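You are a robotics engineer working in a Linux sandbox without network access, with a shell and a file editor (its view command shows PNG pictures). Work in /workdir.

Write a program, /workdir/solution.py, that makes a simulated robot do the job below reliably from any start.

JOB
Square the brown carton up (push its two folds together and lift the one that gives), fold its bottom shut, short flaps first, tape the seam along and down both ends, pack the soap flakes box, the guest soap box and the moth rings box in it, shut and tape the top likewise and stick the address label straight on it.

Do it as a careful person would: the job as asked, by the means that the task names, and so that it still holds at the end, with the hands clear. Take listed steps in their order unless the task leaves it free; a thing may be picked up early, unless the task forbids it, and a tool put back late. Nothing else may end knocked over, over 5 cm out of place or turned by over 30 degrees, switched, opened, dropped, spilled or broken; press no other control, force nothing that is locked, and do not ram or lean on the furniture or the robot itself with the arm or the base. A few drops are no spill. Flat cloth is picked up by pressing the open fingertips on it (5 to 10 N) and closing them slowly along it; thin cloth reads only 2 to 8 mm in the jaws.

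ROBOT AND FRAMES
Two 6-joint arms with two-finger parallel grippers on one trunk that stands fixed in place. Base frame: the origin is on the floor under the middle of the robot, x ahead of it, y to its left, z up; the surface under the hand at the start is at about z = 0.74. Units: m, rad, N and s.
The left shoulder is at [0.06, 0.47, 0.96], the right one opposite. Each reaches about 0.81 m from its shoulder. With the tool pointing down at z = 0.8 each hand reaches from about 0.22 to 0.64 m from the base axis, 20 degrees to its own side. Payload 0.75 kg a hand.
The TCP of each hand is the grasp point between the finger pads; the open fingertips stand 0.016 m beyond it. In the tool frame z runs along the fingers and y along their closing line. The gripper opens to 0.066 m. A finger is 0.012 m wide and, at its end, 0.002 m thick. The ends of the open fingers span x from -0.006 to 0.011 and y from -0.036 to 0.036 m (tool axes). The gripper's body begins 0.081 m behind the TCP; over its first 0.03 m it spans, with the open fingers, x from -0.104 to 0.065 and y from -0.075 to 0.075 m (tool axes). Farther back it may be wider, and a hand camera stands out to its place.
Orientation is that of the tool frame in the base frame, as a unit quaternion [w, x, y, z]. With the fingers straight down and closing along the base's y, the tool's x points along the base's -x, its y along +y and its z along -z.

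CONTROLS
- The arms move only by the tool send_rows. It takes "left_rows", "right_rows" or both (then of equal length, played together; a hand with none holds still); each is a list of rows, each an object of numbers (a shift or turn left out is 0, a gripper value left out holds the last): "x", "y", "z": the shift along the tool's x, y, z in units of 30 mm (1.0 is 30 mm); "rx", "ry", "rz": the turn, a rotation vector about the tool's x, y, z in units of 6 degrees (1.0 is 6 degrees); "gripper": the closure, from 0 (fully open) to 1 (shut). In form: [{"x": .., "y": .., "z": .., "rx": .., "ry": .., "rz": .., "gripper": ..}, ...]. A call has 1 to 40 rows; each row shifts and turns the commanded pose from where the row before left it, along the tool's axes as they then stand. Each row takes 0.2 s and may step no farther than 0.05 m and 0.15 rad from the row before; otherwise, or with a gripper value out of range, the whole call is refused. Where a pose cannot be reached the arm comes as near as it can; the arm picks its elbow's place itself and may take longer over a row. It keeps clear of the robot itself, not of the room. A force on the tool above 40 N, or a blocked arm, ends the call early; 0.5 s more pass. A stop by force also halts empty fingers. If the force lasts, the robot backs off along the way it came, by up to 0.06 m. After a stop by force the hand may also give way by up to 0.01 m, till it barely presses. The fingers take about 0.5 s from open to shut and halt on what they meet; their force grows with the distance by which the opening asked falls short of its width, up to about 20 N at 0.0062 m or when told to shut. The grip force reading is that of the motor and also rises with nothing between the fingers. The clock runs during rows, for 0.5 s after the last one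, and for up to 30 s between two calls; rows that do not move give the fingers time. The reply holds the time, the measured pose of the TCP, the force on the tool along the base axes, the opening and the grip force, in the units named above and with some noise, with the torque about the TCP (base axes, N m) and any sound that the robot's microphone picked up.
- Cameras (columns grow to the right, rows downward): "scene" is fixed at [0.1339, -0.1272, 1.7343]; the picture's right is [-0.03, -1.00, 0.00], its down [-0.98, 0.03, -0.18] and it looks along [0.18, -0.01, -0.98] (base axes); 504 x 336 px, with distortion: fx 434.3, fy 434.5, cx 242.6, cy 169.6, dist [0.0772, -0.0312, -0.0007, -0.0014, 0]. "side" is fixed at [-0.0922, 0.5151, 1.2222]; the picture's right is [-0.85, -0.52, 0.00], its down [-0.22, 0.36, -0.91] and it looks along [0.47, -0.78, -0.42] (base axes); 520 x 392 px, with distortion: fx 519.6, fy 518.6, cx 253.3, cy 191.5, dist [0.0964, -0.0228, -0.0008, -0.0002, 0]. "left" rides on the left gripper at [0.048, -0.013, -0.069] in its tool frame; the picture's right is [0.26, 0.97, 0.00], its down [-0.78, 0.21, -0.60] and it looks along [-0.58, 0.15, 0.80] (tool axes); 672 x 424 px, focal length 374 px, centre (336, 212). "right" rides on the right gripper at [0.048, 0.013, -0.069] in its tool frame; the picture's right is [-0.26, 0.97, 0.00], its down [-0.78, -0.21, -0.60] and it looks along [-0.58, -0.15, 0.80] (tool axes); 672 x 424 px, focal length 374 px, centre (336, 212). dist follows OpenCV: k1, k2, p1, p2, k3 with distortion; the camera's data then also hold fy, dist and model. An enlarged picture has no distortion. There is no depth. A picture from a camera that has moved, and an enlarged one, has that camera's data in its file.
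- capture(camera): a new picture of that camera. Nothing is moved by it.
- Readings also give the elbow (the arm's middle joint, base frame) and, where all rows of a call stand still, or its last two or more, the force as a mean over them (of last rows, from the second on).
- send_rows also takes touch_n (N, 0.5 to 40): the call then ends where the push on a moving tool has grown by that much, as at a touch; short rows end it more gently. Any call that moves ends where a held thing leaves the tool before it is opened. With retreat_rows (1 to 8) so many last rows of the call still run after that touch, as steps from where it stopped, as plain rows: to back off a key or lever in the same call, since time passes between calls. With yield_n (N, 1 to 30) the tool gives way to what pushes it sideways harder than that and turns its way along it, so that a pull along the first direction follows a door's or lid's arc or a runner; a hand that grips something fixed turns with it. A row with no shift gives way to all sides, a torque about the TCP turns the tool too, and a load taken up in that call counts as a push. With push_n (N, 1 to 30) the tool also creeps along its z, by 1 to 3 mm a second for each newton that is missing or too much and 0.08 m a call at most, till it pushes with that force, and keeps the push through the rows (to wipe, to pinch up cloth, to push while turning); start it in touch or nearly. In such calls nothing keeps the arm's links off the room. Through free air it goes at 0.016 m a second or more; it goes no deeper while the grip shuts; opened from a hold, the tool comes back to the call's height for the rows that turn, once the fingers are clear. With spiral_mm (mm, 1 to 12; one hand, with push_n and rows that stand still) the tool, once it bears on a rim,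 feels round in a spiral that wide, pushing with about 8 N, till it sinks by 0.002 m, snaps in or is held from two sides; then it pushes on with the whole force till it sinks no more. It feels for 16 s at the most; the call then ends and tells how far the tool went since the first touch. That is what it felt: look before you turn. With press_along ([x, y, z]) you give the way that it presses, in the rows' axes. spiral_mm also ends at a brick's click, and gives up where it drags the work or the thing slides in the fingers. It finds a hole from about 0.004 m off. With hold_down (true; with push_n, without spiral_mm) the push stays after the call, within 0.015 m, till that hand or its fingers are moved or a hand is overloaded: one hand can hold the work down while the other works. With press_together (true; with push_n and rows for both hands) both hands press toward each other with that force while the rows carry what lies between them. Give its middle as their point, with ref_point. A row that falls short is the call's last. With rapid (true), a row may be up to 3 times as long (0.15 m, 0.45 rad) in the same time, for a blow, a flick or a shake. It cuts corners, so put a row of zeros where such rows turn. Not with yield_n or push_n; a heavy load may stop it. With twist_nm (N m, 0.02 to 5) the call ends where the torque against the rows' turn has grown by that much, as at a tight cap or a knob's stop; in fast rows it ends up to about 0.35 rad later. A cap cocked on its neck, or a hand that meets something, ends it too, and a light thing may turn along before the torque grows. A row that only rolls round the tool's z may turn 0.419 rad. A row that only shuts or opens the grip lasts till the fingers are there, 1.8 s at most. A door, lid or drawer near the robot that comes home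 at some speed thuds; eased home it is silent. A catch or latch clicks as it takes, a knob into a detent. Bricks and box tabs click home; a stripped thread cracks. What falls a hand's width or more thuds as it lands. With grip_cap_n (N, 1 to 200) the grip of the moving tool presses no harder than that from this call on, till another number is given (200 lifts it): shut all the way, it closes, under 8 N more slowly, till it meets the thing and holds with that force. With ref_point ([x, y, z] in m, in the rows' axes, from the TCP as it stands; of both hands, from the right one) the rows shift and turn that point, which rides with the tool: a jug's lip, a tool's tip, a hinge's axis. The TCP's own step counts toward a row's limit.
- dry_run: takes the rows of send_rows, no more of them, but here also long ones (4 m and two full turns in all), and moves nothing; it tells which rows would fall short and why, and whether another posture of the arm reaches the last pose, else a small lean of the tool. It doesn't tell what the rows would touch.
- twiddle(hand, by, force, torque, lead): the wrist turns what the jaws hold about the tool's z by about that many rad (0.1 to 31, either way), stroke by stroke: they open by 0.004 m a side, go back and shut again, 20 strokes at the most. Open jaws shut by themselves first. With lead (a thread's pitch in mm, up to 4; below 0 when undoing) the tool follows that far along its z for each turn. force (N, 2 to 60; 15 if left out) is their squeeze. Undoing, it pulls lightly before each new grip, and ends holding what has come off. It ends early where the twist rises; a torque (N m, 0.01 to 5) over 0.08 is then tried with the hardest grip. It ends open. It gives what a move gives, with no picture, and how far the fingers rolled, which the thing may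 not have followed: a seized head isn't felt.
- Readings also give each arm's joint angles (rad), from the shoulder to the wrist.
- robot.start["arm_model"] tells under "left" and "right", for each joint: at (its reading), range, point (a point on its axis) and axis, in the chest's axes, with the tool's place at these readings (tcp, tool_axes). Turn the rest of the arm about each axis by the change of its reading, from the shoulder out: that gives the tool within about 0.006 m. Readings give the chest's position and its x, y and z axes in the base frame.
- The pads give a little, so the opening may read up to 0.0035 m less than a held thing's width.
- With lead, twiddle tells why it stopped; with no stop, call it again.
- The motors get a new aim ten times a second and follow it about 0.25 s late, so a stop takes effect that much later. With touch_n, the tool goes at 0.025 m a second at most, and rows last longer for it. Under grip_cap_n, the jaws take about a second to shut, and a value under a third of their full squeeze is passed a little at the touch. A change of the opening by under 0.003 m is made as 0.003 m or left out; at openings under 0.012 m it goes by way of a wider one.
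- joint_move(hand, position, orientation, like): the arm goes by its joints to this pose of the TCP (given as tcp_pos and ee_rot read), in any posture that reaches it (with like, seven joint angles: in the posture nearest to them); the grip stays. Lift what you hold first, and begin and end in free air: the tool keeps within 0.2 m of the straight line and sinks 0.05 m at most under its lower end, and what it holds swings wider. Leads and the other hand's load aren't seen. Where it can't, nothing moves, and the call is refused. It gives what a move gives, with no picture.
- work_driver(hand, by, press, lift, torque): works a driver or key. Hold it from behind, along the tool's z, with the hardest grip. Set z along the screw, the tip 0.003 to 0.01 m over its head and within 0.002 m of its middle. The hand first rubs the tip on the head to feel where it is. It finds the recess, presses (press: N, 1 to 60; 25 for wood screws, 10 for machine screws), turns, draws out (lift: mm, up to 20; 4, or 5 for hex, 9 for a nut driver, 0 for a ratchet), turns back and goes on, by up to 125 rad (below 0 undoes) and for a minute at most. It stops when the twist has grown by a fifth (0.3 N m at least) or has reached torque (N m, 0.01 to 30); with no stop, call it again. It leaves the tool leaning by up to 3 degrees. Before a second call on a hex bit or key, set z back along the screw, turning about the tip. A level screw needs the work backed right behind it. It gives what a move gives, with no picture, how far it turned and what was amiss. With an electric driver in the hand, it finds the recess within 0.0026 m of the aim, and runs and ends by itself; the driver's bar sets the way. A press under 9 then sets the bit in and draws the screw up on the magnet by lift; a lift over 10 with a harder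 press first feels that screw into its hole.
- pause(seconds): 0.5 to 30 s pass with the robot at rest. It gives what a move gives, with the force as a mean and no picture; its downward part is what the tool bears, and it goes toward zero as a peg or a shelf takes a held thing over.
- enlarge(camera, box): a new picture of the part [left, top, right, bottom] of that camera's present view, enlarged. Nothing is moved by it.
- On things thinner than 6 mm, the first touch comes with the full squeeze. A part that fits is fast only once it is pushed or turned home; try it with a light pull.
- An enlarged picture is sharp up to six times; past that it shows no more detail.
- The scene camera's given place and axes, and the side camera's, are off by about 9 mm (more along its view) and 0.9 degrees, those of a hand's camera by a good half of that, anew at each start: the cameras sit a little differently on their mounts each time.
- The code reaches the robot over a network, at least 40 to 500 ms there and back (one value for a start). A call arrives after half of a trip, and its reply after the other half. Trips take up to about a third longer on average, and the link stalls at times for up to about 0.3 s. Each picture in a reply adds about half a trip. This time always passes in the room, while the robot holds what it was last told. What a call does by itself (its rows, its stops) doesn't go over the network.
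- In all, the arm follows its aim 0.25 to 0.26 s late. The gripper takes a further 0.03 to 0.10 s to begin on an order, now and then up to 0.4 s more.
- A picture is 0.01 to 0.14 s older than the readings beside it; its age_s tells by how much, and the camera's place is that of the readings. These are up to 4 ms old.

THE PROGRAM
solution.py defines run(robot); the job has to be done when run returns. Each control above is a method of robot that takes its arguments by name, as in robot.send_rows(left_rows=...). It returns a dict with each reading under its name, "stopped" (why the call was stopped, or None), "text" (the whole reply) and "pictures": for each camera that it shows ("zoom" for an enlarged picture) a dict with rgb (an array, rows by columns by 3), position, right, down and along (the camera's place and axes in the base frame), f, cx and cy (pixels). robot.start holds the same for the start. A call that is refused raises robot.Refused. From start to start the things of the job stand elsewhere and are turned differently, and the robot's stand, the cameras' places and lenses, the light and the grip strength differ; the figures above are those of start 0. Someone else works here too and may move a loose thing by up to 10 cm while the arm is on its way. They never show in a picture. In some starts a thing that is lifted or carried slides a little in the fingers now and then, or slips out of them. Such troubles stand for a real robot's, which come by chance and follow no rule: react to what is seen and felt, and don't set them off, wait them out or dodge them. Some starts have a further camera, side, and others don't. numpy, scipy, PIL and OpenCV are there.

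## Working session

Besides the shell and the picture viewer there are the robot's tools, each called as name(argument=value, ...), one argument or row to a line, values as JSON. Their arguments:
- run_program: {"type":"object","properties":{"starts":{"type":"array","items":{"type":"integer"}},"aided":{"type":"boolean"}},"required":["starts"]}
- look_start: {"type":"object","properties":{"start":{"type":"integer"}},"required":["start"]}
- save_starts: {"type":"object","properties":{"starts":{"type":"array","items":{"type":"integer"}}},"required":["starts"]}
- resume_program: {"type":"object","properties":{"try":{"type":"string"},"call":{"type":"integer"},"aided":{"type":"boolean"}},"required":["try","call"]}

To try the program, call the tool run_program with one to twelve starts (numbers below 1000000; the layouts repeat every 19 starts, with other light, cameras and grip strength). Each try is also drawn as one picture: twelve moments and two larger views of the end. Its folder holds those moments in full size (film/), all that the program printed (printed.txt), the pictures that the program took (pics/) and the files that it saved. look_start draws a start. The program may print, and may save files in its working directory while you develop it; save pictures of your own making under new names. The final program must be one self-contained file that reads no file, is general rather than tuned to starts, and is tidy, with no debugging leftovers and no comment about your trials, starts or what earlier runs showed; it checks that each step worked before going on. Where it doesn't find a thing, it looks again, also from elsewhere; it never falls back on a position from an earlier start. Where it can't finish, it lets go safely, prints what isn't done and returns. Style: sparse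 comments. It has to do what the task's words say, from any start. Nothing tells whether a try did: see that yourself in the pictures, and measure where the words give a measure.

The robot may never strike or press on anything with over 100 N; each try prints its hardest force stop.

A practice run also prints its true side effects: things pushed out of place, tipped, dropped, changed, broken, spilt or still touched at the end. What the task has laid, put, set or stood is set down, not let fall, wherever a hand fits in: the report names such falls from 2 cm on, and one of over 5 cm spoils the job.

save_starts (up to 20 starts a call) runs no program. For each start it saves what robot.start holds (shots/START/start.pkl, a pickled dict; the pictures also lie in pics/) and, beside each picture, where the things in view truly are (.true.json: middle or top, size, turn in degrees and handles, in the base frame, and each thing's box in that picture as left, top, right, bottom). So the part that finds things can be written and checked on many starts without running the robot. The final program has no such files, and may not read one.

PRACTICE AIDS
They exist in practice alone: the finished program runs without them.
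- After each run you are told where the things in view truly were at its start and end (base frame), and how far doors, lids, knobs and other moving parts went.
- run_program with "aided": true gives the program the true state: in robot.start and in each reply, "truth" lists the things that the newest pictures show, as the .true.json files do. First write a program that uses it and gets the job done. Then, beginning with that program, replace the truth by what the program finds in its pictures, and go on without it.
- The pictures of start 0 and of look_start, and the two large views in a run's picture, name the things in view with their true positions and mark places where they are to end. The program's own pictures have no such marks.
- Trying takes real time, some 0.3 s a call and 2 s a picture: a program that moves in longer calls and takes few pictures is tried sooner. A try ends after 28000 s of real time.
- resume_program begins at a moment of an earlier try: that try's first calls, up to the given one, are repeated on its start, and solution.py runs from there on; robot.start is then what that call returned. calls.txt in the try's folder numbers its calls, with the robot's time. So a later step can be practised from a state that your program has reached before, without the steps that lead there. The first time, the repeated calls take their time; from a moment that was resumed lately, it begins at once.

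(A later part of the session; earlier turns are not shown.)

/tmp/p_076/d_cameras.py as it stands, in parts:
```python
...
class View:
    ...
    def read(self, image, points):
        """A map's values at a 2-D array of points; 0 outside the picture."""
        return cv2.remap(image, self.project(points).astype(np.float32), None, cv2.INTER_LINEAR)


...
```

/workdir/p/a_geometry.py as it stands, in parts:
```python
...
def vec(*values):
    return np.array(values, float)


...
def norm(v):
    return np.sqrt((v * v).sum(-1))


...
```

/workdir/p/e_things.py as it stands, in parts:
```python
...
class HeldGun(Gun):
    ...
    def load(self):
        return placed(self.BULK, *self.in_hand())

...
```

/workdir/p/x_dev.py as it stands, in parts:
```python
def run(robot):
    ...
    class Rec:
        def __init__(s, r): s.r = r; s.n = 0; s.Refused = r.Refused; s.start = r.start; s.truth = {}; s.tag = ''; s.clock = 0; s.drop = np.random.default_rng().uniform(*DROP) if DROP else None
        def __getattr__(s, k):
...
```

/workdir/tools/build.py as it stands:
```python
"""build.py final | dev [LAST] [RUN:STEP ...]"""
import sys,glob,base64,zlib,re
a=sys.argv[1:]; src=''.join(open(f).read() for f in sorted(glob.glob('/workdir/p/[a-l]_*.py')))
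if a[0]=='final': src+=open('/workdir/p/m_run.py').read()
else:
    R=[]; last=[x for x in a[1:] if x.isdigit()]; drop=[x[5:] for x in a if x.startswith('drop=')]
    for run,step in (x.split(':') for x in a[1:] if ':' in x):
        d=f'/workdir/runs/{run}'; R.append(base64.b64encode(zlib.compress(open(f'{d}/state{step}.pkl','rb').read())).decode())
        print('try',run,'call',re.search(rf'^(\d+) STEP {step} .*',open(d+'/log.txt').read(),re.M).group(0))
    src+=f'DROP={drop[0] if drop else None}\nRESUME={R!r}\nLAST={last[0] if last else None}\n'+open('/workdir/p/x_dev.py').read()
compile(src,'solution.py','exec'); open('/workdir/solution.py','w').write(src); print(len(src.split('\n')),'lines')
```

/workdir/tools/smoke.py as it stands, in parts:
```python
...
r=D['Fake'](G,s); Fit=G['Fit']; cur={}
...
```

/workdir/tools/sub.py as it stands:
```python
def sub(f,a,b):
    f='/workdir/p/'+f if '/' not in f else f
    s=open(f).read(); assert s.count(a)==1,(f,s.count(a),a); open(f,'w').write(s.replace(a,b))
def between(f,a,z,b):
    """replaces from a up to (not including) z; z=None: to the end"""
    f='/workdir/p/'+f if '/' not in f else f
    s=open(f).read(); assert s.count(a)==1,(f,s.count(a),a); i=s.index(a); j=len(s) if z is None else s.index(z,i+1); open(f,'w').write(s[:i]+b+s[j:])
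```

View /workdir/view/a.png

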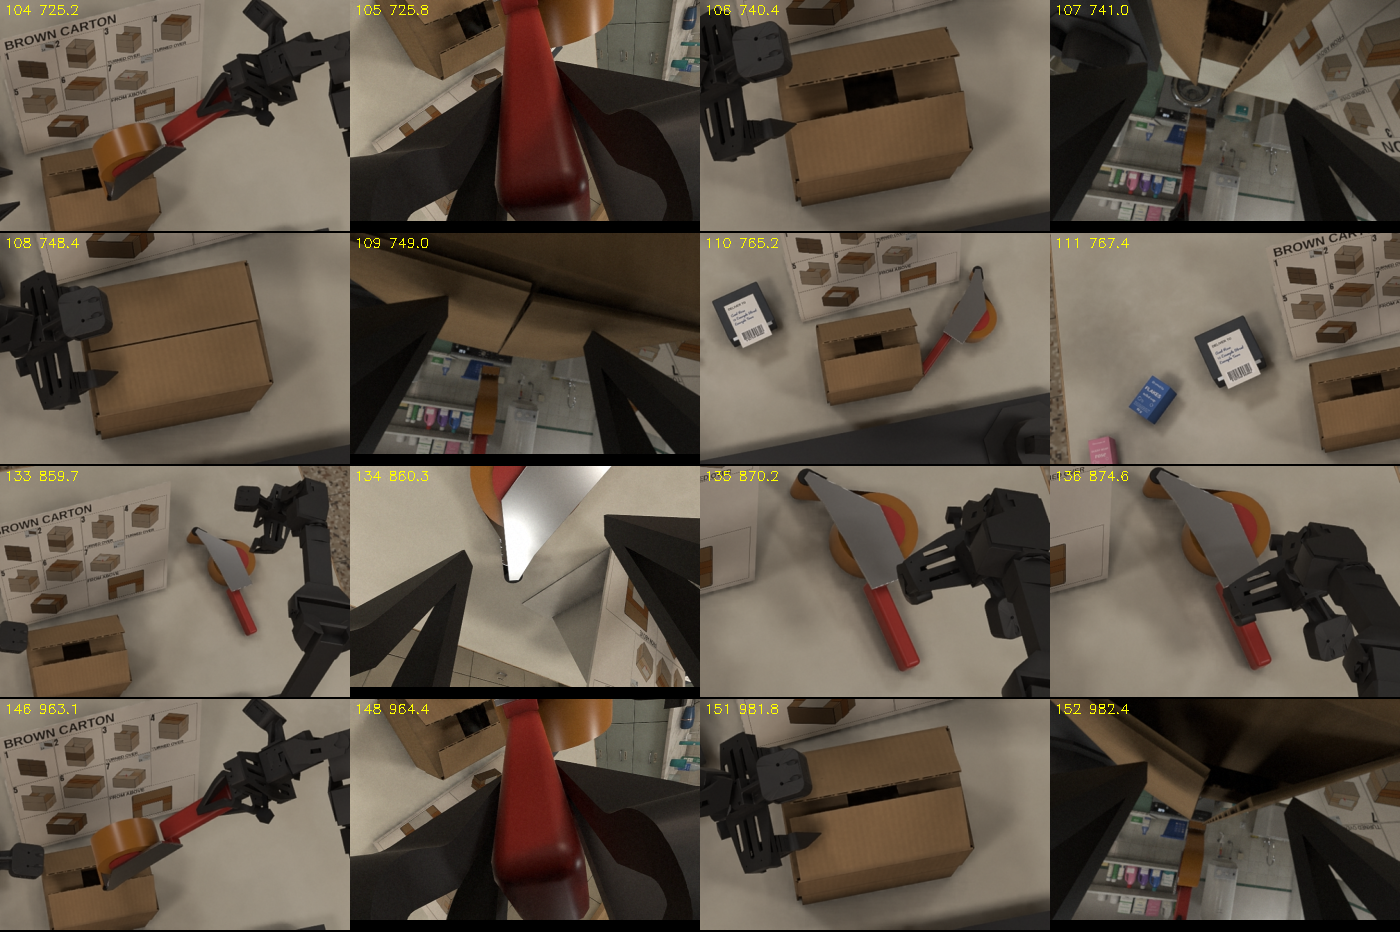

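```bash
cd /workdir && export OMP_NUM_THREADS=1 && python - <<'E'
import json
print(json.load(open('runs/100_start85/pics/000_scene.json')))
E
ls runs/100_start85/pics | head -5
```

```text
{'position': [0.0469, -0.0194, 2.073], 'right': [-0.1901, -0.9818, 0.0], 'down': [-0.9548, 0.1848, -0.2328], 'along': [0.2285, -0.0442, -0.9725], 'f': 447.7, 'cx': 242.6, 'cy': 169.6, 'fy': 447.9, 'dist': [0.0772, -0.0312, -0.0007, -0.0014, 0], 'model': 'radial', 'age_s': 0.106}
000_left.json
000_left.png
000_right.json
000_right.png
000_scene.json
```

```bash
cd /workdir && export OMP_NUM_THREADS=1 && python - <<'E'
exec(open('/workdir/tools/sub.py').read())
sub('x_dev.py',"s.drop = np.random.default_rng().uniform(*DROP) if DROP else None","s.drop = np.random.default_rng().uniform(*DROP) if DROP and not ('scene' in r.start.get('pictures', {}) and norm(vec(*r.start['pictures']['scene']['position']) - (0.0469, -0.0194, 2.073)) < 0.004) else None")
E
python tools/build.py dev 6 && python tools/smoke.py 3 2>&1 | tail -3 | cut -c1-200; python tools/build.py dev 6 'drop=(0.3,3.8)'; cat tools/smoke.py | head -30
```

```text
2768 lines
finished | call 323 real 54 MB 92
calls 324
2768 lines
"""runs the BUILT solution.py on the ideal robot with perception stubbed; forces one recover per step"""
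import runpy,os,sys,pickle,types
os.makedirs('/tmp/smoke',exist_ok=True); os.chdir('/tmp/smoke')
G={'__name__':'sol'}; exec(compile(open('/workdir/solution.py').read(),'solution.py','exec'),G)
exec(open('/workdir/tools/dry.py').read(),D:={}); s=int(sys.argv[1]) if sys.argv[1:] else 5
T,leaflet,edges,fix=pickle.load(open(f'/workdir/shots/{s}/things.pkl','rb')); things={n:G[c](**v) for n,(c,v) in T.items()}
r=D['Fake'](G,s); Fit=G['Fit']; cur={}
def cal(j): cur['j']=j; j.room.put('unseen',G['NOTHING']); j.rest(*G['HANDS']); j.eyes.white={k:G['np'].zeros(3) for k in j.eyes.fix}; return ()
G['Worker'].calibrate=cal; G['survey']=lambda *a:(things,leaflet,edges)
G['search']=lambda t,*a:(t,1); G['refine']=lambda t,*a:Fit(t.but(swing=0) if isinstance(t,G['HeldGun']) else t,0.9,1); G['bare_ends']=lambda *a:[]; G['overlap']=lambda *a:0
G['find']=lambda v,*a:Fit(v[0],.9,1); G['Worker'].grips=lambda j,h,w:True; G['Carton'].variants=lambda c:[c]
r0=G['Worker'].ready; n=[0]
def ready(j,*a,**k):
    n[0]+=1
    if sys.argv[2:] and n[0]%int(sys.argv[2])==0 and not k and a[0].make.__name__!='watch': raise G['Trouble']('test')
    return r0(j,*a,**k)
G['Worker'].ready=ready
G['run'](r); print('calls',r.calls)
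if os.path.exists('log.txt'): os.system('grep -A12 FAILED log.txt | cut -c1-200')
```

run_program(
  starts=[85,92,93,94,95,96,97,98],
  aided=true,
)

```text
start 85: the program ran to its end; ended at 940 s after 451 calls; force stops 0; side effects: none; picture: runs/101_start85/film.png
truly, at the start (base frame, m): brown carton middle [0.349, -0.131, 0.742], turned -93.0 degrees; soap flakes box middle [0.337, 0.082, 0.77], turned -97.0 degrees; brown carton inside top [0.307, -0.128, 0.818], turned -93.0 degrees; guest soap box middle [0.336, 0.19, 0.76], turned -134.0 degrees; moth rings box middle [0.225, 0.115, 0.771], turned -115.0 degrees; address label middle [0.486, 0.107, 0.815], turned -75.0 degrees; brown carton left wall middle [0.351, -0.101, 0.748], turned to 2.0 degrees (shut 90.0, open 0.0); brown carton left bottom flap middle [0.268, -0.096, 0.748], turned to 0.0 degrees (shut 90.0, open 0.0); label feeder middle [0.511, 0.114, 0.777], turned -75.0 degrees; brown carton front bottom flap middle [0.263, -0.126, 0.742], turned to 0.0 degrees (shut 90.0, open 0.0); brown carton left top flap middle [0.433, -0.106, 0.748], turned to 0.0 degrees (shut 90.0, open 0.0); brown carton back wall middle [0.34, -0.28, 0.751], turned to 178.0 degrees (shut 90.0, open 0.0); brown carton front top flap middle [0.435, -0.136, 0.742], turned to 0.0 degrees (shut 90.0, open 0.0); brown carton back bottom flap middle [0.254, -0.275, 0.751], turned to 0.0 degrees (shut 90.0, open 0.0); brown carton back top flap middle [0.426, -0.286, 0.751], turned to 0.0 degrees (shut 90.0, open 0.0); carton leaflet middle [0.592, -0.22, 0.873], turned -85.0 degrees
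truly, at the end (base frame, m): brown carton middle [0.258, -0.154, 0.864], turned -89.0 degrees; soap flakes box middle [0.441, 0.301, 0.77], turned -134.0 degrees; brown carton inside top [0.335, -0.153, 0.906], turned -89.0 degrees; guest soap box middle [0.438, 0.427, 0.76], turned 1.0 degrees; moth rings box middle [0.337, 0.424, 0.771], turned -92.0 degrees; address label middle [0.486, 0.107, 0.815], turned -75.0 degrees; brown carton right bottom flap middle [0.337, -0.225, 0.908], turned to 90.0 degrees (shut 90.0, open 0.0); brown carton left bottom flap middle [0.332, -0.087, 0.908], turned to 90.0 degrees (shut 90.0, open 0.0); brown carton left wall middle [0.334, -0.049, 0.864], turned to 87.4 degrees (shut 90.0, open 0.0); brown carton right wall middle [0.336, -0.263, 0.864], turned to 87.4 degrees (shut 90.0, open 0.0); brown carton back bottom flap middle [0.373, -0.159, 0.912], turned to 90.2 degrees (shut 90.0, open 0.0); brown carton front bottom flap middle [0.296, -0.153, 0.912], turned to 90.3 degrees (shut 90.0, open 0.0); brown carton back wall middle [0.412, -0.158, 0.864], turned to 92.6 degrees (shut 90.0, open 0.0); brown carton left top flap middle [0.334, -0.049, 0.782], turned to -0.0 degrees (shut 90.0, open 0.0); brown carton right top flap middle [0.336, -0.263, 0.782], turned to 0.0 degrees (shut 90.0, open 0.0); label feeder middle [0.511, 0.114, 0.777], turned -75.0 degrees
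truly, parts that move: brown carton left wall turns from 90 (shut) to 0 (open) degrees: 2 at the start, 2 to 91.7 on the way, 87.4 at the end; brown carton left bottom flap turns from 90 (shut) to 0 (open) degrees: 0 at the start, 0 to 94 on the way, 90 at the end; brown carton front bottom flap turns from 90 (shut) to 0 (open) degrees: 0 at the start, -4.6 to 90.4 on the way, 90.3 at the end; brown carton left top flap turns from 90 (shut) to 0 (open) degrees: 0 at the start, 0 to 0 on the way, -0 at the end; brown carton back wall turns from 90 (shut) to 0 (open) degrees: 178 at the start, 88.3 to 178 on the way, 92.6 at the end; brown carton front top flap turns from 90 (shut) to 0 (open) degrees: 0 at the start, -0.1 to 3.5 on the way, 0.7 at the end; brown carton back bottom flap turns from 90 (shut) to 0 (open) degrees: 0 at the start, -1.5 to 90.3 on the way, 90.2 at the end; brown carton back top flap turns from 90 (shut) to 0 (open) degrees: 0 at the start, -3.8 to 2.5 on the way, -0.1 at the end
119 park_box.near Try 1 of 6: the moth rings box has moved.
finished | call 451 real 933 MB 394

start 92: the program ran to its end; ended at 943 s after 469 calls; force stops 0; side effects: none; picture: runs/101_start92/film.png
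truly, at the start (base frame, m): soap flakes box middle [0.405, 0.045, 0.77], turned -86.0 degrees; brown carton inside top [0.3, -0.153, 0.818], turned -62.0 degrees; guest soap box middle [0.361, 0.152, 0.76], turned -41.0 degrees; moth rings box middle [0.307, 0.061, 0.771], turned -90.0 degrees; address label middle [0.524, 0.064, 0.815], turned -90.0 degrees; brown carton back wall middle [0.407, -0.267, 0.751], turned to 178.0 degrees (shut 90.0, open 0.0); brown carton back top flap middle [0.483, -0.227, 0.751], turned to 0.0 degrees (shut 90.0, open 0.0); brown carton right wall middle [0.421, -0.294, 0.744], turned to 2.0 degrees (shut 90.0, open 0.0); brown carton right top flap middle [0.494, -0.256, 0.744], turned to -0.0 degrees (shut 90.0, open 0.0); brown carton back bottom flap middle [0.33, -0.307, 0.751], turned to 0.0 degrees (shut 90.0, open 0.0); brown carton right bottom flap middle [0.348, -0.332, 0.744], turned to -0.0 degrees (shut 90.0, open 0.0); carton leaflet middle [0.672, -0.259, 0.873], turned -84.0 degrees; brown carton front top flap middle [0.414, -0.094, 0.742], turned to 0.0 degrees (shut 90.0, open 0.0); brown carton left wall middle [0.324, -0.107, 0.748], turned to 2.0 degrees (shut 90.0, open 0.0); brown carton left top flap middle [0.397, -0.069, 0.748], turned to 0.0 degrees (shut 90.0, open 0.0); brown carton front bottom flap middle [0.261, -0.174, 0.742], turned to 0.0 degrees (shut 90.0, open 0.0)
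truly, at the end (base frame, m): brown carton middle [0.256, -0.151, 0.864], turned -91.0 degrees; soap flakes box middle [0.269, 0.396, 0.77], turned -1.0 degrees; brown carton inside top [0.333, -0.153, 0.906], turned -91.0 degrees; guest soap box middle [0.366, 0.295, 0.76], turned -91.0 degrees; moth rings box middle [0.508, 0.294, 0.771], turned -136.0 degrees; address label middle [0.524, 0.064, 0.815], turned -90.0 degrees; brown carton left bottom flap middle [0.334, -0.084, 0.908], turned to 90.0 degrees (shut 90.0, open 0.0); brown carton right bottom flap middle [0.331, -0.222, 0.908], turned to 90.0 degrees (shut 90.0, open 0.0); brown carton left wall middle [0.335, -0.046, 0.864], turned to 89.8 degrees (shut 90.0, open 0.0); brown carton right wall middle [0.331, -0.26, 0.864], turned to 89.8 degrees (shut 90.0, open 0.0); brown carton front bottom flap middle [0.294, -0.152, 0.912], turned to 90.3 degrees (shut 90.0, open 0.0); brown carton back bottom flap middle [0.371, -0.154, 0.912], turned to 90.2 degrees (shut 90.0, open 0.0); brown carton back wall middle [0.41, -0.155, 0.864], turned to 90.2 degrees (shut 90.0, open 0.0); brown carton left top flap middle [0.335, -0.046, 0.782], turned to -0.0 degrees (shut 90.0, open 0.0); brown carton right top flap middle [0.33, -0.26, 0.782], turned to -0.0 degrees (shut 90.0, open 0.0); brown carton front top flap middle [0.257, -0.151, 0.778], turned to 1.0 degrees (shut 90.0, open 0.0)
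truly, parts that move: brown carton back wall turns from 90 (shut) to 0 (open) degrees: 178 at the start, 89 to 178 on the way, 90.2 at the end; brown carton back top flap turns from 90 (shut) to 0 (open) degrees: 0 at the start, -2.2 to 2.4 on the way, 0 at the end; brown carton right wall turns from 90 (shut) to 0 (open) degrees: 2 at the start, 2 to 91 on the way, 89.8 at the end; brown carton right top flap turns from 90 (shut) to 0 (open) degrees: -0 at the start, -0 to -0 on the way, -0 at the end; brown carton back bottom flap turns from 90 (shut) to 0 (open) degrees: 0 at the start, -5 to 90.3 on the way, 90.2 at the end; brown carton right bottom flap turns from 90 (shut) to 0 (open) degrees: -0 at the start, -0 to 92 on the way, 90 at the end; brown carton front top flap turns from 90 (shut) to 0 (open) degrees: 0 at the start, -0.5 to 2.1 on the way, 1 at the end; brown carton left wall turns from 90 (shut) to 0 (open) degrees: 2 at the start, 2 to 91 on the way, 89.8 at the end
321 take_gun.hang DROPPED at [0.4766, -0.6177, 1.0557] [([0.358, -0.665, 0.769], -51.0, 0)]
321 take_gun.hang Try 1 of 6: a hand was stopped.
finished | call 469 real 961 MB 399

start 93: the program ran to its end; ended at 1531 s after 734 calls; force stops 0; side effects: none; picture: runs/101_start93/film.png
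truly, at the start (base frame, m): brown carton middle [0.341, -0.102, 0.742], turned -102.0 degrees; soap flakes box middle [0.35, 0.148, 0.77], turned -5.0 degrees; brown carton inside top [0.299, -0.094, 0.818], turned -102.0 degrees; guest soap box middle [0.362, 0.255, 0.76], turned -18.0 degrees; moth rings box middle [0.226, 0.187, 0.771], turned -10.0 degrees; address label middle [0.471, 0.153, 0.815], turned -75.0 degrees; brown carton left wall middle [0.347, -0.073, 0.748], turned to 2.0 degrees (shut 90.0, open 0.0); brown carton left bottom flap middle [0.266, -0.056, 0.748], turned to 0.0 degrees (shut 90.0, open 0.0); brown carton front bottom flap middle [0.256, -0.085, 0.742], turned to 0.0 degrees (shut 90.0, open 0.0); brown carton left top flap middle [0.428, -0.089, 0.748], turned to 0.0 degrees (shut 90.0, open 0.0); brown carton back wall middle [0.311, -0.249, 0.751], turned to 178.0 degrees (shut 90.0, open 0.0); brown carton front top flap middle [0.425, -0.119, 0.742], turned to 0.0 degrees (shut 90.0, open 0.0); brown carton back bottom flap middle [0.226, -0.232, 0.751], turned to 0.0 degrees (shut 90.0, open 0.0); brown carton back top flap middle [0.395, -0.266, 0.751], turned to 0.0 degrees (shut 90.0, open 0.0); brown carton right wall middle [0.305, -0.279, 0.744], turned to 2.0 degrees (shut 90.0, open 0.0); brown carton right bottom flap middle [0.224, -0.262, 0.744], turned to -0.0 degrees (shut 90.0, open 0.0)
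truly, at the end (base frame, m): brown carton middle [0.26, -0.138, 0.864], turned -88.0 degrees; soap flakes box middle [0.363, 0.421, 0.77], turned 90.0 degrees; brown carton inside top [0.337, -0.136, 0.906], turned -88.0 degrees; guest soap box middle [0.431, 0.298, 0.76], turned -136.0 degrees; moth rings box middle [0.268, 0.398, 0.771], turned 1.0 degrees; address label middle [0.471, 0.153, 0.815], turned -75.0 degrees; brown carton left bottom flap middle [0.334, -0.07, 0.908], turned to 90.0 degrees (shut 90.0, open 0.0); brown carton left wall middle [0.334, -0.032, 0.864], turned to 87.4 degrees (shut 90.0, open 0.0); brown carton right wall middle [0.34, -0.246, 0.864], turned to 87.4 degrees (shut 90.0, open 0.0); brown carton right bottom flap middle [0.34, -0.208, 0.908], turned to 90.0 degrees (shut 90.0, open 0.0); red tape gun middle [0.316, -0.329, 0.827], turned -68.0 degrees; brown carton back bottom flap middle [0.376, -0.141, 0.912], turned to 90.3 degrees (shut 90.0, open 0.0); brown carton front bottom flap middle [0.298, -0.137, 0.912], turned to 90.3 degrees (shut 90.0, open 0.0); brown carton back wall middle [0.414, -0.14, 0.864], turned to 92.6 degrees (shut 90.0, open 0.0); brown carton left top flap middle [0.334, -0.032, 0.782], turned to -0.0 degrees (shut 90.0, open 0.0); brown carton right top flap middle [0.34, -0.246, 0.782], turned to 0.0 degrees (shut 90.0, open 0.0)
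truly, parts that move: brown carton left wall turns from 90 (shut) to 0 (open) degrees: 2 at the start, 2 to 91.9 on the way, 87.4 at the end; brown carton left bottom flap turns from 90 (shut) to 0 (open) degrees: 0 at the start, 0 to 92.5 on the way, 90 at the end; brown carton front bottom flap turns from 90 (shut) to 0 (open) degrees: 0 at the start, -4.7 to 90.4 on the way, 90.3 at the end; brown carton left top flap turns from 90 (shut) to 0 (open) degrees: 0 at the start, 0 to 0 on the way, -0 at the end; brown carton back wall turns from 90 (shut) to 0 (open) degrees: 178 at the start, 88.1 to 178 on the way, 92.6 at the end; brown carton front top flap turns from 90 (shut) to 0 (open) degrees: 0 at the start, -0.2 to 2 on the way, 0.8 at the end; brown carton back bottom flap turns from 90 (shut) to 0 (open) degrees: 0 at the start, -1.5 to 90.3 on the way, 90.3 at the end; brown carton back top flap turns from 90 (shut) to 0 (open) degrees: 0 at the start, -4.3 to 5.3 on the way, -0 at the end
95 park_box.near Try 1 of 6: the guest soap box has moved.
380 tape_right.edge DROPPED at [0.3361, -0.4856, 1.0765] []
380 tape_right.edge Try 1 of 6: a hand was stopped.
454 to watch Try 2 of 6: the tape gun is lost.
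524 to watch Try 3 of 6: the tape gun is lost.
589 to watch Try 4 of 6: the tape gun is lost.
659 to watch Try 5 of 6: the tape gun is lost.
729 to watch Try 6 of 6: the tape gun is lost.
5 tape the bottom: Trouble('every try failed') | call 734 real 1553 MB 389

start 94: the program ran to its end; ended at 1056 s after 609 calls; force stops 0; side effects: parcel gun on the floor; picture: runs/101_start94/film.png
truly, at the start (base frame, m): brown carton middle [0.48, -0.065, 0.742], turned -92.0 degrees; soap flakes box middle [0.417, 0.106, 0.77], turned -117.0 degrees; brown carton inside top [0.438, -0.064, 0.818], turned -92.0 degrees; guest soap box middle [0.398, 0.25, 0.76], turned -125.0 degrees; moth rings box middle [0.307, 0.131, 0.771], turned -99.0 degrees; address label middle [0.562, 0.177, 0.815], turned -95.0 degrees; brown carton back bottom flap middle [0.389, -0.212, 0.751], turned to 0.0 degrees (shut 90.0, open 0.0); brown carton right bottom flap middle [0.392, -0.243, 0.744], turned to -0.0 degrees (shut 90.0, open 0.0); brown carton back wall middle [0.475, -0.215, 0.751], turned to 178.0 degrees (shut 90.0, open 0.0); brown carton front bottom flap middle [0.394, -0.063, 0.742], turned to 0.0 degrees (shut 90.0, open 0.0); brown carton left bottom flap middle [0.399, -0.033, 0.748], turned to 0.0 degrees (shut 90.0, open 0.0); brown carton left wall middle [0.481, -0.035, 0.748], turned to 2.0 degrees (shut 90.0, open 0.0); brown carton back top flap middle [0.562, -0.218, 0.751], turned to 0.0 degrees (shut 90.0, open 0.0); brown carton front top flap middle [0.567, -0.068, 0.742], turned to 0.0 degrees (shut 90.0, open 0.0); brown carton left top flap middle [0.564, -0.038, 0.748], turned to 0.0 degrees (shut 90.0, open 0.0); label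 feeder middle [0.588, 0.175, 0.777], turned -95.0 degrees
truly, at the end (base frame, m): brown carton middle [0.28, -0.138, 0.864], turned -93.0 degrees; soap flakes box middle [0.452, 0.35, 0.77], turned 1.0 degrees; brown carton inside top [0.357, -0.143, 0.906], turned -93.0 degrees; guest soap box middle [0.474, 0.473, 0.76], turned -89.0 degrees; moth rings box middle [0.358, 0.449, 0.771], turned -180.0 degrees; address label middle [0.562, 0.177, 0.815], turned -95.0 degrees; brown carton right bottom flap middle [0.353, -0.212, 0.91], turned to 87.5 degrees (shut 90.0, open 0.0); brown carton right wall middle [0.351, -0.25, 0.864], turned to 89.4 degrees (shut 90.0, open 0.0)
truly, parts that move: brown carton back bottom flap turns from 90 (shut) to 0 (open) degrees: 0 at the start, -5.5 to 90.3 on the way, 51.7 at the end; brown carton right bottom flap turns from 90 (shut) to 0 (open) degrees: -0 at the start, -0 to 95.7 on the way, 87.5 at the end; brown carton back wall turns from 90 (shut) to 0 (open) degrees: 178 at the start, 88.4 to 178 on the way, 90.6 at the end; brown carton front bottom flap turns from 90 (shut) to 0 (open) degrees: 0 at the start, -5.6 to 90.3 on the way, 51.7 at the end; brown carton left bottom flap turns from 90 (shut) to 0 (open) degrees: 0 at the start, 0 to 90.9 on the way, 87.5 at the end; brown carton left wall turns from 90 (shut) to 0 (open) degrees: 2 at the start, 2 to 91.6 on the way, 89.4 at the end; brown carton back top flap turns from 90 (shut) to 0 (open) degrees: 0 at the start, -2.8 to 3.6 on the way, 1 at the end; brown carton front top flap turns from 90 (shut) to 0 (open) degrees: 0 at the start, -0.6 to 2.1 on the way, 0.1 at the end
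347 tape_right.top DROPPED at [0.3381, -0.3801, 1.1034] [([0.365, -0.29, 1.052], 68.0, 81)]
347 tape_right.top Try 1 of 6: a hand was stopped.
389 to tape_right Try 2 of 6: the right hand was stopped on its way.
445 to watch Try 3 of 6: the tape gun is lost.
498 to watch Try 4 of 6: the tape gun is lost.
551 to watch Try 5 of 6: the tape gun is lost.
604 to watch Try 6 of 6: the tape gun is lost.
5 tape the bottom: Trouble('every try failed') | call 609 real 1041 MB 403

start 95: the program ran to its end; ended at 1148 s after 670 calls; force stops 0; side effects: parcel gun is still touched; picture: runs/101_start95/film.png
truly, at the start (base frame, m): brown carton middle [0.344, -0.189, 0.742], turned -103.0 degrees; soap flakes box middle [0.309, 0.015, 0.77], turned 15.0 degrees; brown carton inside top [0.303, -0.18, 0.818], turned -103.0 degrees; guest soap box middle [0.327, 0.127, 0.76], turned -74.0 degrees; moth rings box middle [0.227, 0.054, 0.771], turned -115.0 degrees; address label middle [0.468, 0.078, 0.815], turned -112.0 degrees; label feeder middle [0.492, 0.068, 0.777], turned -112.0 degrees; brown carton back wall middle [0.31, -0.335, 0.751], turned to 178.0 degrees (shut 90.0, open 0.0); brown carton back top flap middle [0.394, -0.355, 0.751], turned to 0.0 degrees (shut 90.0, open 0.0); brown carton right wall middle [0.303, -0.365, 0.744], turned to 2.0 degrees (shut 90.0, open 0.0); brown carton right top flap middle [0.384, -0.383, 0.744], turned to -0.0 degrees (shut 90.0, open 0.0); brown carton front top flap middle [0.428, -0.209, 0.742], turned to 0.0 degrees (shut 90.0, open 0.0); brown carton left wall middle [0.351, -0.16, 0.748], turned to 2.0 degrees (shut 90.0, open 0.0); brown carton left top flap middle [0.432, -0.179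, 0.748], turned to 0.0 degrees (shut 90.0, open 0.0); brown carton back bottom flap middle [0.226, -0.316, 0.751], turned to 0.0 degrees (shut 90.0, open 0.0); carton leaflet middle [0.615, -0.26, 0.873], turned -97.0 degrees
truly, at the end (base frame, m): brown carton middle [0.227, -0.367, 0.848], turned 5.0 degrees; soap flakes box middle [0.443, 0.294, 0.77], turned -91.0 degrees; brown carton inside top [0.307, -0.402, 0.849], turned 5.0 degrees; guest soap box middle [0.251, 0.32, 0.76], turned 0.0 degrees; moth rings box middle [0.491, 0.392, 0.771], turned -45.0 degrees; address label middle [0.468, 0.078, 0.815], turned -112.0 degrees; red tape gun middle [0.33, -0.531, 1.04], turned -124.0 degrees; brown carton left top flap middle [0.296, -0.278, 0.955], turned to 0.2 degrees (shut 90.0, open 0.0); brown carton left wall middle [0.303, -0.36, 0.955], turned to 89.8 degrees (shut 90.0, open 0.0); brown carton back top flap middle [0.372, -0.267, 0.849], turned to 0.2 degrees (shut 90.0, open 0.0); brown carton front top flap middle [0.219, -0.281, 0.848], turned to 0.7 degrees (shut 90.0, open 0.0); brown carton left bottom flap middle [0.307, -0.404, 0.917], turned to 89.9 degrees (shut 90.0, open 0.0); brown carton back wall middle [0.38, -0.353, 0.849], turned to 90.2 degrees (shut 90.0, open 0.0); brown carton back bottom flap middle [0.346, -0.404, 0.849], turned to 90.2 degrees (shut 90.0, open 0.0); brown carton front bottom flap middle [0.269, -0.411, 0.849], turned to 90.2 degrees (shut 90.0, open 0.0); brown carton right top flap middle [0.296, -0.278, 0.743], turned to 1.3 degrees (shut 90.0, open 0.0)
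truly, parts that move: brown carton back wall turns from 90 (shut) to 0 (open) degrees: 178 at the start, 88.6 to 178 on the way, 90.2 at the end; brown carton back top flap turns from 90 (shut) to 0 (open) degrees: 0 at the start, -4.2 to 3.9 on the way, 0.2 at the end; brown carton right wall turns from 90 (shut) to 0 (open) degrees: 2 at the start, 2 to 91.4 on the way, 89.9 at the end; brown carton right top flap turns from 90 (shut) to 0 (open) degrees: -0 at the start, -0 to 1.3 on the way, 1.3 at the end; brown carton front top flap turns from 90 (shut) to 0 (open) degrees: 0 at the start, -0.4 to 2.3 on the way, 0.7 at the end; brown carton left wall turns from 90 (shut) to 0 (open) degrees: 2 at the start, 2 to 91.4 on the way, 89.8 at the end; brown carton left top flap turns from 90 (shut) to 0 (open) degrees: 0 at the start, 0 to 0.2 on the way, 0.2 at the end; brown carton back bottom flap turns from 90 (shut) to 0 (open) degrees: 0 at the start, -1.3 to 90.3 on the way, 90.2 at the end
403 to lay_gun DROPPED at [0.3584, -0.4085, 1.1651] [([0.371, -0.31, 1.067], 83.0, 87)]
403 to lay_gun Try 1 of 6: the right hand was stopped on its way.
457 to watch Try 2 of 6: the carton is lost.
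509 to watch Try 3 of 6: the carton is lost.
561 to watch Try 4 of 6: the carton is lost.
613 to watch Try 5 of 6: the carton is lost.
665 to watch Try 6 of 6: the carton is lost.
5 tape the bottom: Trouble('every try failed') | call 670 real 1283 MB 394

start 96: the program ran to its end; ended at 1435 s after 668 calls; force stops 0; side effects: none; picture: runs/101_start96/film.png
truly, at the start (base frame, m): brown carton middle [0.424, -0.168, 0.742], turned -107.0 degrees; soap flakes box middle [0.466, 0.095, 0.77], turned -91.0 degrees; brown carton inside top [0.384, -0.156, 0.818], turned -107.0 degrees; guest soap box middle [0.436, 0.196, 0.76], turned -29.0 degrees; moth rings box middle [0.283, 0.086, 0.771], turned -85.0 degrees; address label middle [0.601, 0.123, 0.815], turned -106.0 degrees; label feeder middle [0.626, 0.116, 0.777], turned -106.0 degrees; brown carton left wall middle [0.433, -0.139, 0.748], turned to 2.0 degrees (shut 90.0, open 0.0); brown carton left bottom flap middle [0.354, -0.115, 0.748], turned to 0.0 degrees (shut 90.0, open 0.0); brown carton front bottom flap middle [0.342, -0.143, 0.742], turned to 0.0 degrees (shut 90.0, open 0.0); brown carton back wall middle [0.381, -0.312, 0.751], turned to 178.0 degrees (shut 90.0, open 0.0); brown carton back bottom flap middle [0.298, -0.287, 0.751], turned to 0.0 degrees (shut 90.0, open 0.0); brown carton left top flap middle [0.512, -0.163, 0.748], turned to 0.0 degrees (shut 90.0, open 0.0); brown carton right bottom flap middle [0.293, -0.317, 0.744], turned to -0.0 degrees (shut 90.0, open 0.0); brown carton front top flap middle [0.507, -0.193, 0.742], turned to 0.0 degrees (shut 90.0, open 0.0); brown carton back top flap middle [0.464, -0.337, 0.751], turned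 to 0.0 degrees (shut 90.0, open 0.0)
truly, at the end (base frame, m): brown carton middle [0.264, -0.153, 0.864], turned -92.0 degrees; soap flakes box middle [0.457, 0.348, 0.77], turned 1.0 degrees; brown carton inside top [0.34, -0.156, 0.906], turned -92.0 degrees; guest soap box middle [0.315, 0.395, 0.76], turned -90.0 degrees; moth rings box middle [0.48, 0.245, 0.771], turned 0.0 degrees; address label middle [0.601, 0.123, 0.815], turned -106.0 degrees; red tape gun middle [0.665, -0.4, 0.768], turned 17.0 degrees
truly, parts that move: brown carton left wall turns from 90 (shut) to 0 (open) degrees: 2 at the start, 2 to 93.1 on the way, 89.7 at the end; brown carton left bottom flap turns from 90 (shut) to 0 (open) degrees: 0 at the start, 0 to 95.4 on the way, 87.1 at the end; brown carton front bottom flap turns from 90 (shut) to 0 (open) degrees: 0 at the start, -6 to 90.4 on the way, 49.8 at the end; brown carton back wall turns from 90 (shut) to 0 (open) degrees: 178 at the start, 86.9 to 178 on the way, 90.3 at the end; brown carton back bottom flap turns from 90 (shut) to 0 (open) degrees: 0 at the start, -4.5 to 90.3 on the way, 44.7 at the end; brown carton left top flap turns from 90 (shut) to 0 (open) degrees: 0 at the start, 0 to 0 on the way, -0 at the end; brown carton right bottom flap turns from 90 (shut) to 0 (open) degrees: -0 at the start, -0 to 95.6 on the way, 86.7 at the end; brown carton front top flap turns from 90 (shut) to 0 (open) degrees: 0 at the start, 0 to 3.6 on the way, 0.2 at the end
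333 take_gun.hang DROPPED at [0.6571, -0.5805, 0.9982] [([0.665, -0.4, 0.768], 17.0, 178)]
333 take_gun.hang Try 1 of 6: a hand was stopped.
400 to watch Try 2 of 6: the tape gun is lost.
465 to watch Try 3 of 6: the tape gun is lost.
531 to watch Try 4 of 6: the tape gun is lost.
597 to watch Try 5 of 6: the tape gun is lost.
663 to watch Try 6 of 6: the tape gun is lost.
5 tape the bottom: Trouble('every try failed') | call 668 real 1242 MB 397

start 97: the program ran to its end; ended at 998 s after 513 calls; force stops 0; side effects: none; picture: runs/101_start97/film.png
truly, at the start (base frame, m): brown carton middle [0.39, -0.159, 0.742], turned -85.0 degrees; soap flakes box middle [0.399, 0.102, 0.77], turned -42.0 degrees; brown carton inside top [0.348, -0.162, 0.818], turned -85.0 degrees; guest soap box middle [0.362, 0.256, 0.76], turned 177.0 degrees; moth rings box middle [0.247, 0.169, 0.771], turned -84.0 degrees; address label middle [0.54, 0.149, 0.815], turned -90.0 degrees; brown carton left bottom flap middle [0.306, -0.136, 0.748], turned to 0.0 degrees (shut 90.0, open 0.0); brown carton left wall middle [0.388, -0.129, 0.748], turned to 2.0 degrees (shut 90.0, open 0.0); brown carton front bottom flap middle [0.304, -0.166, 0.742], turned to 0.0 degrees (shut 90.0, open 0.0); brown carton left top flap middle [0.47, -0.122, 0.748], turned to 0.0 degrees (shut 90.0, open 0.0); brown carton front top flap middle [0.476, -0.152, 0.742], turned to 0.0 degrees (shut 90.0, open 0.0); label feeder middle [0.566, 0.149, 0.777], turned -90.0 degrees; brown carton back bottom flap middle [0.316, -0.315, 0.751], turned to 0.0 degrees (shut 90.0, open 0.0); brown carton back wall middle [0.402, -0.308, 0.751], turned to 178.0 degrees (shut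 90.0, open 0.0); brown carton back top flap middle [0.488, -0.302, 0.751], turned to 0.0 degrees (shut 90.0, open 0.0); carton leaflet middle [0.666, -0.146, 0.873], turned -85.0 degrees
truly, at the end (base frame, m): brown carton middle [0.257, -0.157, 0.864], turned -99.0 degrees; soap flakes box middle [0.458, 0.298, 0.77], turned -135.0 degrees; brown carton inside top [0.333, -0.169, 0.906], turned -99.0 degrees; guest soap box middle [0.387, 0.422, 0.76], turned -90.0 degrees; moth rings box middle [0.267, 0.422, 0.771], turned -90.0 degrees; address label middle [0.54, 0.149, 0.815], turned -90.0 degrees; brown carton right bottom flap middle [0.322, -0.237, 0.908], turned to 90.0 degrees (shut 90.0, open 0.0); brown carton left bottom flap middle [0.344, -0.101, 0.908], turned to 90.0 degrees (shut 90.0, open 0.0); brown carton right wall middle [0.316, -0.275, 0.864], turned to 89.7 degrees (shut 90.0, open 0.0); brown carton left wall middle [0.35, -0.064, 0.864], turned to 89.7 degrees (shut 90.0, open 0.0); brown carton back bottom flap middle [0.371, -0.176, 0.912], turned to 90.3 degrees (shut 90.0, open 0.0); brown carton front bottom flap middle [0.295, -0.163, 0.912], turned to 90.3 degrees (shut 90.0, open 0.0); brown carton back wall middle [0.409, -0.182, 0.864], turned to 90.3 degrees (shut 90.0, open 0.0); brown carton right top flap middle [0.316, -0.275, 0.782], turned to 0.0 degrees (shut 90.0, open 0.0); brown carton left top flap middle [0.35, -0.064, 0.782], turned to -0.0 degrees (shut 90.0, open 0.0); red tape gun middle [0.448, -0.483, 0.769], turned -13.0 degrees
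truly, parts that move: brown carton left bottom flap turns from 90 (shut) to 0 (open) degrees: 0 at the start, 0 to 92.2 on the way, 90 at the end; brown carton left wall turns from 90 (shut) to 0 (open) degrees: 2 at the start, 2 to 91.2 on the way, 89.7 at the end; brown carton front bottom flap turns from 90 (shut) to 0 (open) degrees: 0 at the start, -5.3 to 90.3 on the way, 90.3 at the end; brown carton left top flap turns from 90 (shut) to 0 (open) degrees: 0 at the start, 0 to 0 on the way, -0 at the end; brown carton front top flap turns from 90 (shut) to 0 (open) degrees: 0 at the start, -0.5 to 2.1 on the way, 0.1 at the end; brown carton back bottom flap turns from 90 (shut) to 0 (open) degrees: 0 at the start, -5.6 to 90.3 on the way, 90.3 at the end; brown carton back wall turns from 90 (shut) to 0 (open) degrees: 178 at the start, 88.8 to 178 on the way, 90.3 at the end; brown carton back top flap turns from 90 (shut) to 0 (open) degrees: 0 at the start, -4 to 4.8 on the way, 0.6 at the end
374 tape_right.edge DROPPED at [0.2682, -0.5321, 1.0012] [([0.286, -0.4, 0.962], 80.0, 90)]
374 tape_right.edge Try 1 of 6: a hand was stopped.
finished | call 513 real 1031 MB 390

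start 98: the program ran to its end; ended at 1623 s after 924 calls; force stops 0; side effects: none; picture: runs/101_start98/film.png
truly, at the start (base frame, m): soap flakes box middle [0.317, 0.153, 0.77], turned -96.0 degrees; brown carton inside top [0.272, -0.063, 0.818], turned -81.0 degrees; guest soap box middle [0.281, 0.281, 0.76], turned 80.0 degrees; moth rings box middle [0.222, 0.181, 0.771], turned -79.0 degrees; address label middle [0.473, 0.24, 0.815], turned -116.0 degrees; brown carton left wall middle [0.309, -0.027, 0.748], turned to 2.0 degrees (shut 90.0, open 0.0); brown carton left top flap middle [0.39, -0.014, 0.748], turned to 0.0 degrees (shut 90.0, open 0.0); brown carton back wall middle [0.336, -0.205, 0.751], turned to 178.0 degrees (shut 90.0, open 0.0); brown carton front top flap middle [0.399, -0.044, 0.742], turned to 0.0 degrees (shut 90.0, open 0.0); brown carton back top flap middle [0.422, -0.192, 0.751], turned to 0.0 degrees (shut 90.0, open 0.0); brown carton left bottom flap middle [0.227, -0.04, 0.748], turned to 0.0 degrees (shut 90.0, open 0.0); brown carton front bottom flap middle [0.228, -0.07, 0.742], turned to 0.0 degrees (shut 90.0, open 0.0); brown carton back bottom flap middle [0.251, -0.218, 0.751], turned to 0.0 degrees (shut 90.0, open 0.0); brown carton right wall middle [0.341, -0.235, 0.744], turned to 2.0 degrees (shut 90.0, open 0.0); brown carton right top flap middle [0.422, -0.222, 0.744], turned to -0.0 degrees (shut 90.0, open 0.0); brown carton right bottom flap middle [0.259, -0.247, 0.744], turned to -0.0 degrees (shut 90.0, open 0.0)
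truly, at the end (base frame, m): brown carton middle [0.25, -0.159, 0.864], turned -101.0 degrees; soap flakes box middle [0.28, 0.419, 0.77], turned -45.0 degrees; brown carton inside top [0.325, -0.174, 0.906], turned -101.0 degrees; guest soap box middle [0.427, 0.368, 0.76], turned 179.0 degrees; moth rings box middle [0.379, 0.468, 0.771], turned -89.0 degrees; address label middle [0.473, 0.24, 0.815], turned -116.0 degrees; red tape gun middle [0.295, -0.383, 0.827], turned -68.0 degrees; brown carton right bottom flap middle [0.313, -0.241, 0.908], turned to 90.0 degrees (shut 90.0, open 0.0); brown carton right wall middle [0.306, -0.278, 0.864], turned to 90.1 degrees (shut 90.0, open 0.0)
truly, parts that move: brown carton left wall turns from 90 (shut) to 0 (open) degrees: 2 at the start, 2 to 93 on the way, 90.1 at the end; brown carton left top flap turns from 90 (shut) to 0 (open) degrees: 0 at the start, -0.1 to 0.7 on the way, -0 at the end; brown carton back wall turns from 90 (shut) to 0 (open) degrees: 178 at the start, 87 to 178 on the way, 89.9 at the end; brown carton front top flap turns from 90 (shut) to 0 (open) degrees: 0 at the start, -2.3 to 1.1 on the way, 0.9 at the end; brown carton back top flap turns from 90 (shut) to 0 (open) degrees: 0 at the start, -2.4 to 5.1 on the way, 0.4 at the end; brown carton left bottom flap turns from 90 (shut) to 0 (open) degrees: 0 at the start, -0.4 to 93.7 on the way, 90 at the end; brown carton front bottom flap turns from 90 (shut) to 0 (open) degrees: 0 at the start, -5.6 to 90.4 on the way, 90.3 at the end; brown carton back bottom flap turns from 90 (shut) to 0 (open) degrees: 0 at the start, -1 to 90.3 on the way, 90.3 at the end
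94 park_box.near Try 1 of 6: the soap flakes box has moved.
266 stop_fold.squeeze Try 1 of 6: the carton does not open.
322 stop_fold.squeeze Try 2 of 6: the carton does not open.
395 stop_fold.squeeze Try 3 of 6: the carton does not open.
612 take_gun.lift Try 1 of 6: a hand was stopped.
676 tape_right.edge DROPPED at [0.2659, -0.5093, 1.0557] []
676 tape_right.edge Try 2 of 6: a hand was stopped.
739 to watch Try 3 of 6: the tape gun is lost.
799 to watch Try 4 of 6: the tape gun is lost.
859 to watch Try 5 of 6: the tape gun is lost.
919 to watch Try 6 of 6: the tape gun is lost.
5 tape the bottom: Trouble('every try failed') | call 924 real 1664 MB 385
```

```bash
cd /workdir && export OMP_NUM_THREADS=1; awk '$1>=225 && $1<=275' runs/101_start98/log.txt | cut -c1-230 | head -70
```

```text
226 LOOK#17 carton 341,-39,-84.0 w2 n0 r0 f0 l0 -> 341,-40,-84.1 w2 n0 r0 f0 l0 share 0.97 slr | T [0.339, -0.041, 0.742] -85.0 t0 w2/2 F0 R0 B? L0
227    slide.near send_ L[-2, 2, 3] w65.6 R[1, 0, 3] w66.0
228    slide.down send_ L[-3, 6, 5] w65.6 R[-4, -2, 5] w66.0
229    slide.clamp send_ L[-8, 16, 11] w66.0 R[-6, -7, 2] w66.0
230    slide.go send_ L[-4, 9, 2] w65.6 R[-6, -7, 3] w66.0
231    slide.free send_ L[3, -9, 0] w65.6 R[0, 1, -1] w66.0
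232    slide.away send_ L[1, 0, -5] w65.6 R[-1, 0, -6] w66.0
236 LOOK#18 carton 346,-38,-84.0 w2 n0 r0 f0 l0 -> 341,-39,-84.0 w2 n0 r0 f0 l0 share 0.97 slr | T [0.339, -0.041, 0.742] -85.0 t0 w2/2 F? R0 B? L0
237    to slide send_ L[5, -7, -4] w65.6
238    to slide send_ R[7, 2, -3] w66.0
238 READY slide left {'lean': 12} 15 slide right {'lean': 12} 15
242 LOOK#19 carton 341,-39,-84.0 w2 n0 r0 f0 l0 -> 340,-40,-84.0 w2 n0 r0 f0 l0 share 0.97 slr | T [0.339, -0.041, 0.742] -85.0 t0 w2/2 F0 R0 B? L0
243    slide.near send_ L[-2, 3, 3] w65.6 R[2, 0, 4] w66.0
244    slide.down send_ L[-5, 8, 12] w66.0 R[-4, -2, 4] w66.0
245    slide.down send_ L[1, -1, -1] w65.6
246    slide.clamp send_ L[-6, 14, 7] w65.2 R[-6, -10, 6] w66.0
247    slide.go send_ L[-7, 14, 8] w65.2 R[-7, -13, 7] w66.0
248    slide.free send_ L[5, -9, -2] w65.6 R[2, 3, -2] w65.6
249    slide.away send_ L[0, 0, -5] w65.6 R[0, 1, -5] w66.0
253 LOOK#20 carton 346,-38,-84.0 w2 n0 r0 f0 l0 -> 344,-39,-84.3 w2 n0 r0 f0 l0 share 0.97 slr | T [0.343, -0.041, 0.742] -85.0 t0 w2/2 F? R0 B0 L0
254    to stop_fold send_ L[-5, 7, 0] w65.6
255    to stop_fold send_ R[1, 1, 2] w66.0
255 READY stop_fold left {} 10 lift_fold right {'lean': 30} 5
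259 LOOK#21 carton 344,-39,-84.3 w2 n0 r0 f0 l0 -> 345,-41,-84.3 w2 n0 r0 f0 l0 share 0.94 slr | T [0.343, -0.041, 0.742] -85.0 t0 w2/2 F0 R0 B? L0
260    stop_fold.near send_ L[-4, 6, 4] w65.6 R[-4, -1, 3] w66.0
261    stop_fold.down send_ L[-5, 10, 8] w66.0 R[-4, 0, 4] w66.0
262    stop_fold.squeeze send_ L[-8, 20, 12] w65.6 R[-2, -17, 14] w66.0
263    stop_fold.squeeze send_ L[-9, 25, 14] w66.0 R[8, -13, -5] w66.0
264    stop_fold.squeeze send_ L[-11, 28, 18] w66.0 R[4, -17, -4] w66.0
265    stop_fold.squeeze send_ L[-3, 19, 18] w66.0 R[4, -21, -1] w66.0
266    stop_fold.squeeze send_ L[-1, 10, 12] w66.0 R[2, -28, 0] w66.0
266 NOTE stop_fold.squeeze Try 1 of 6: the carton does not open.
267    recover send_ L[-4, 16, -9] w65.6
268    recover send_ L[2, 0, -5] w65.6 heard: thud
269    recover send_ R[2, 0, -5] w66.0
```

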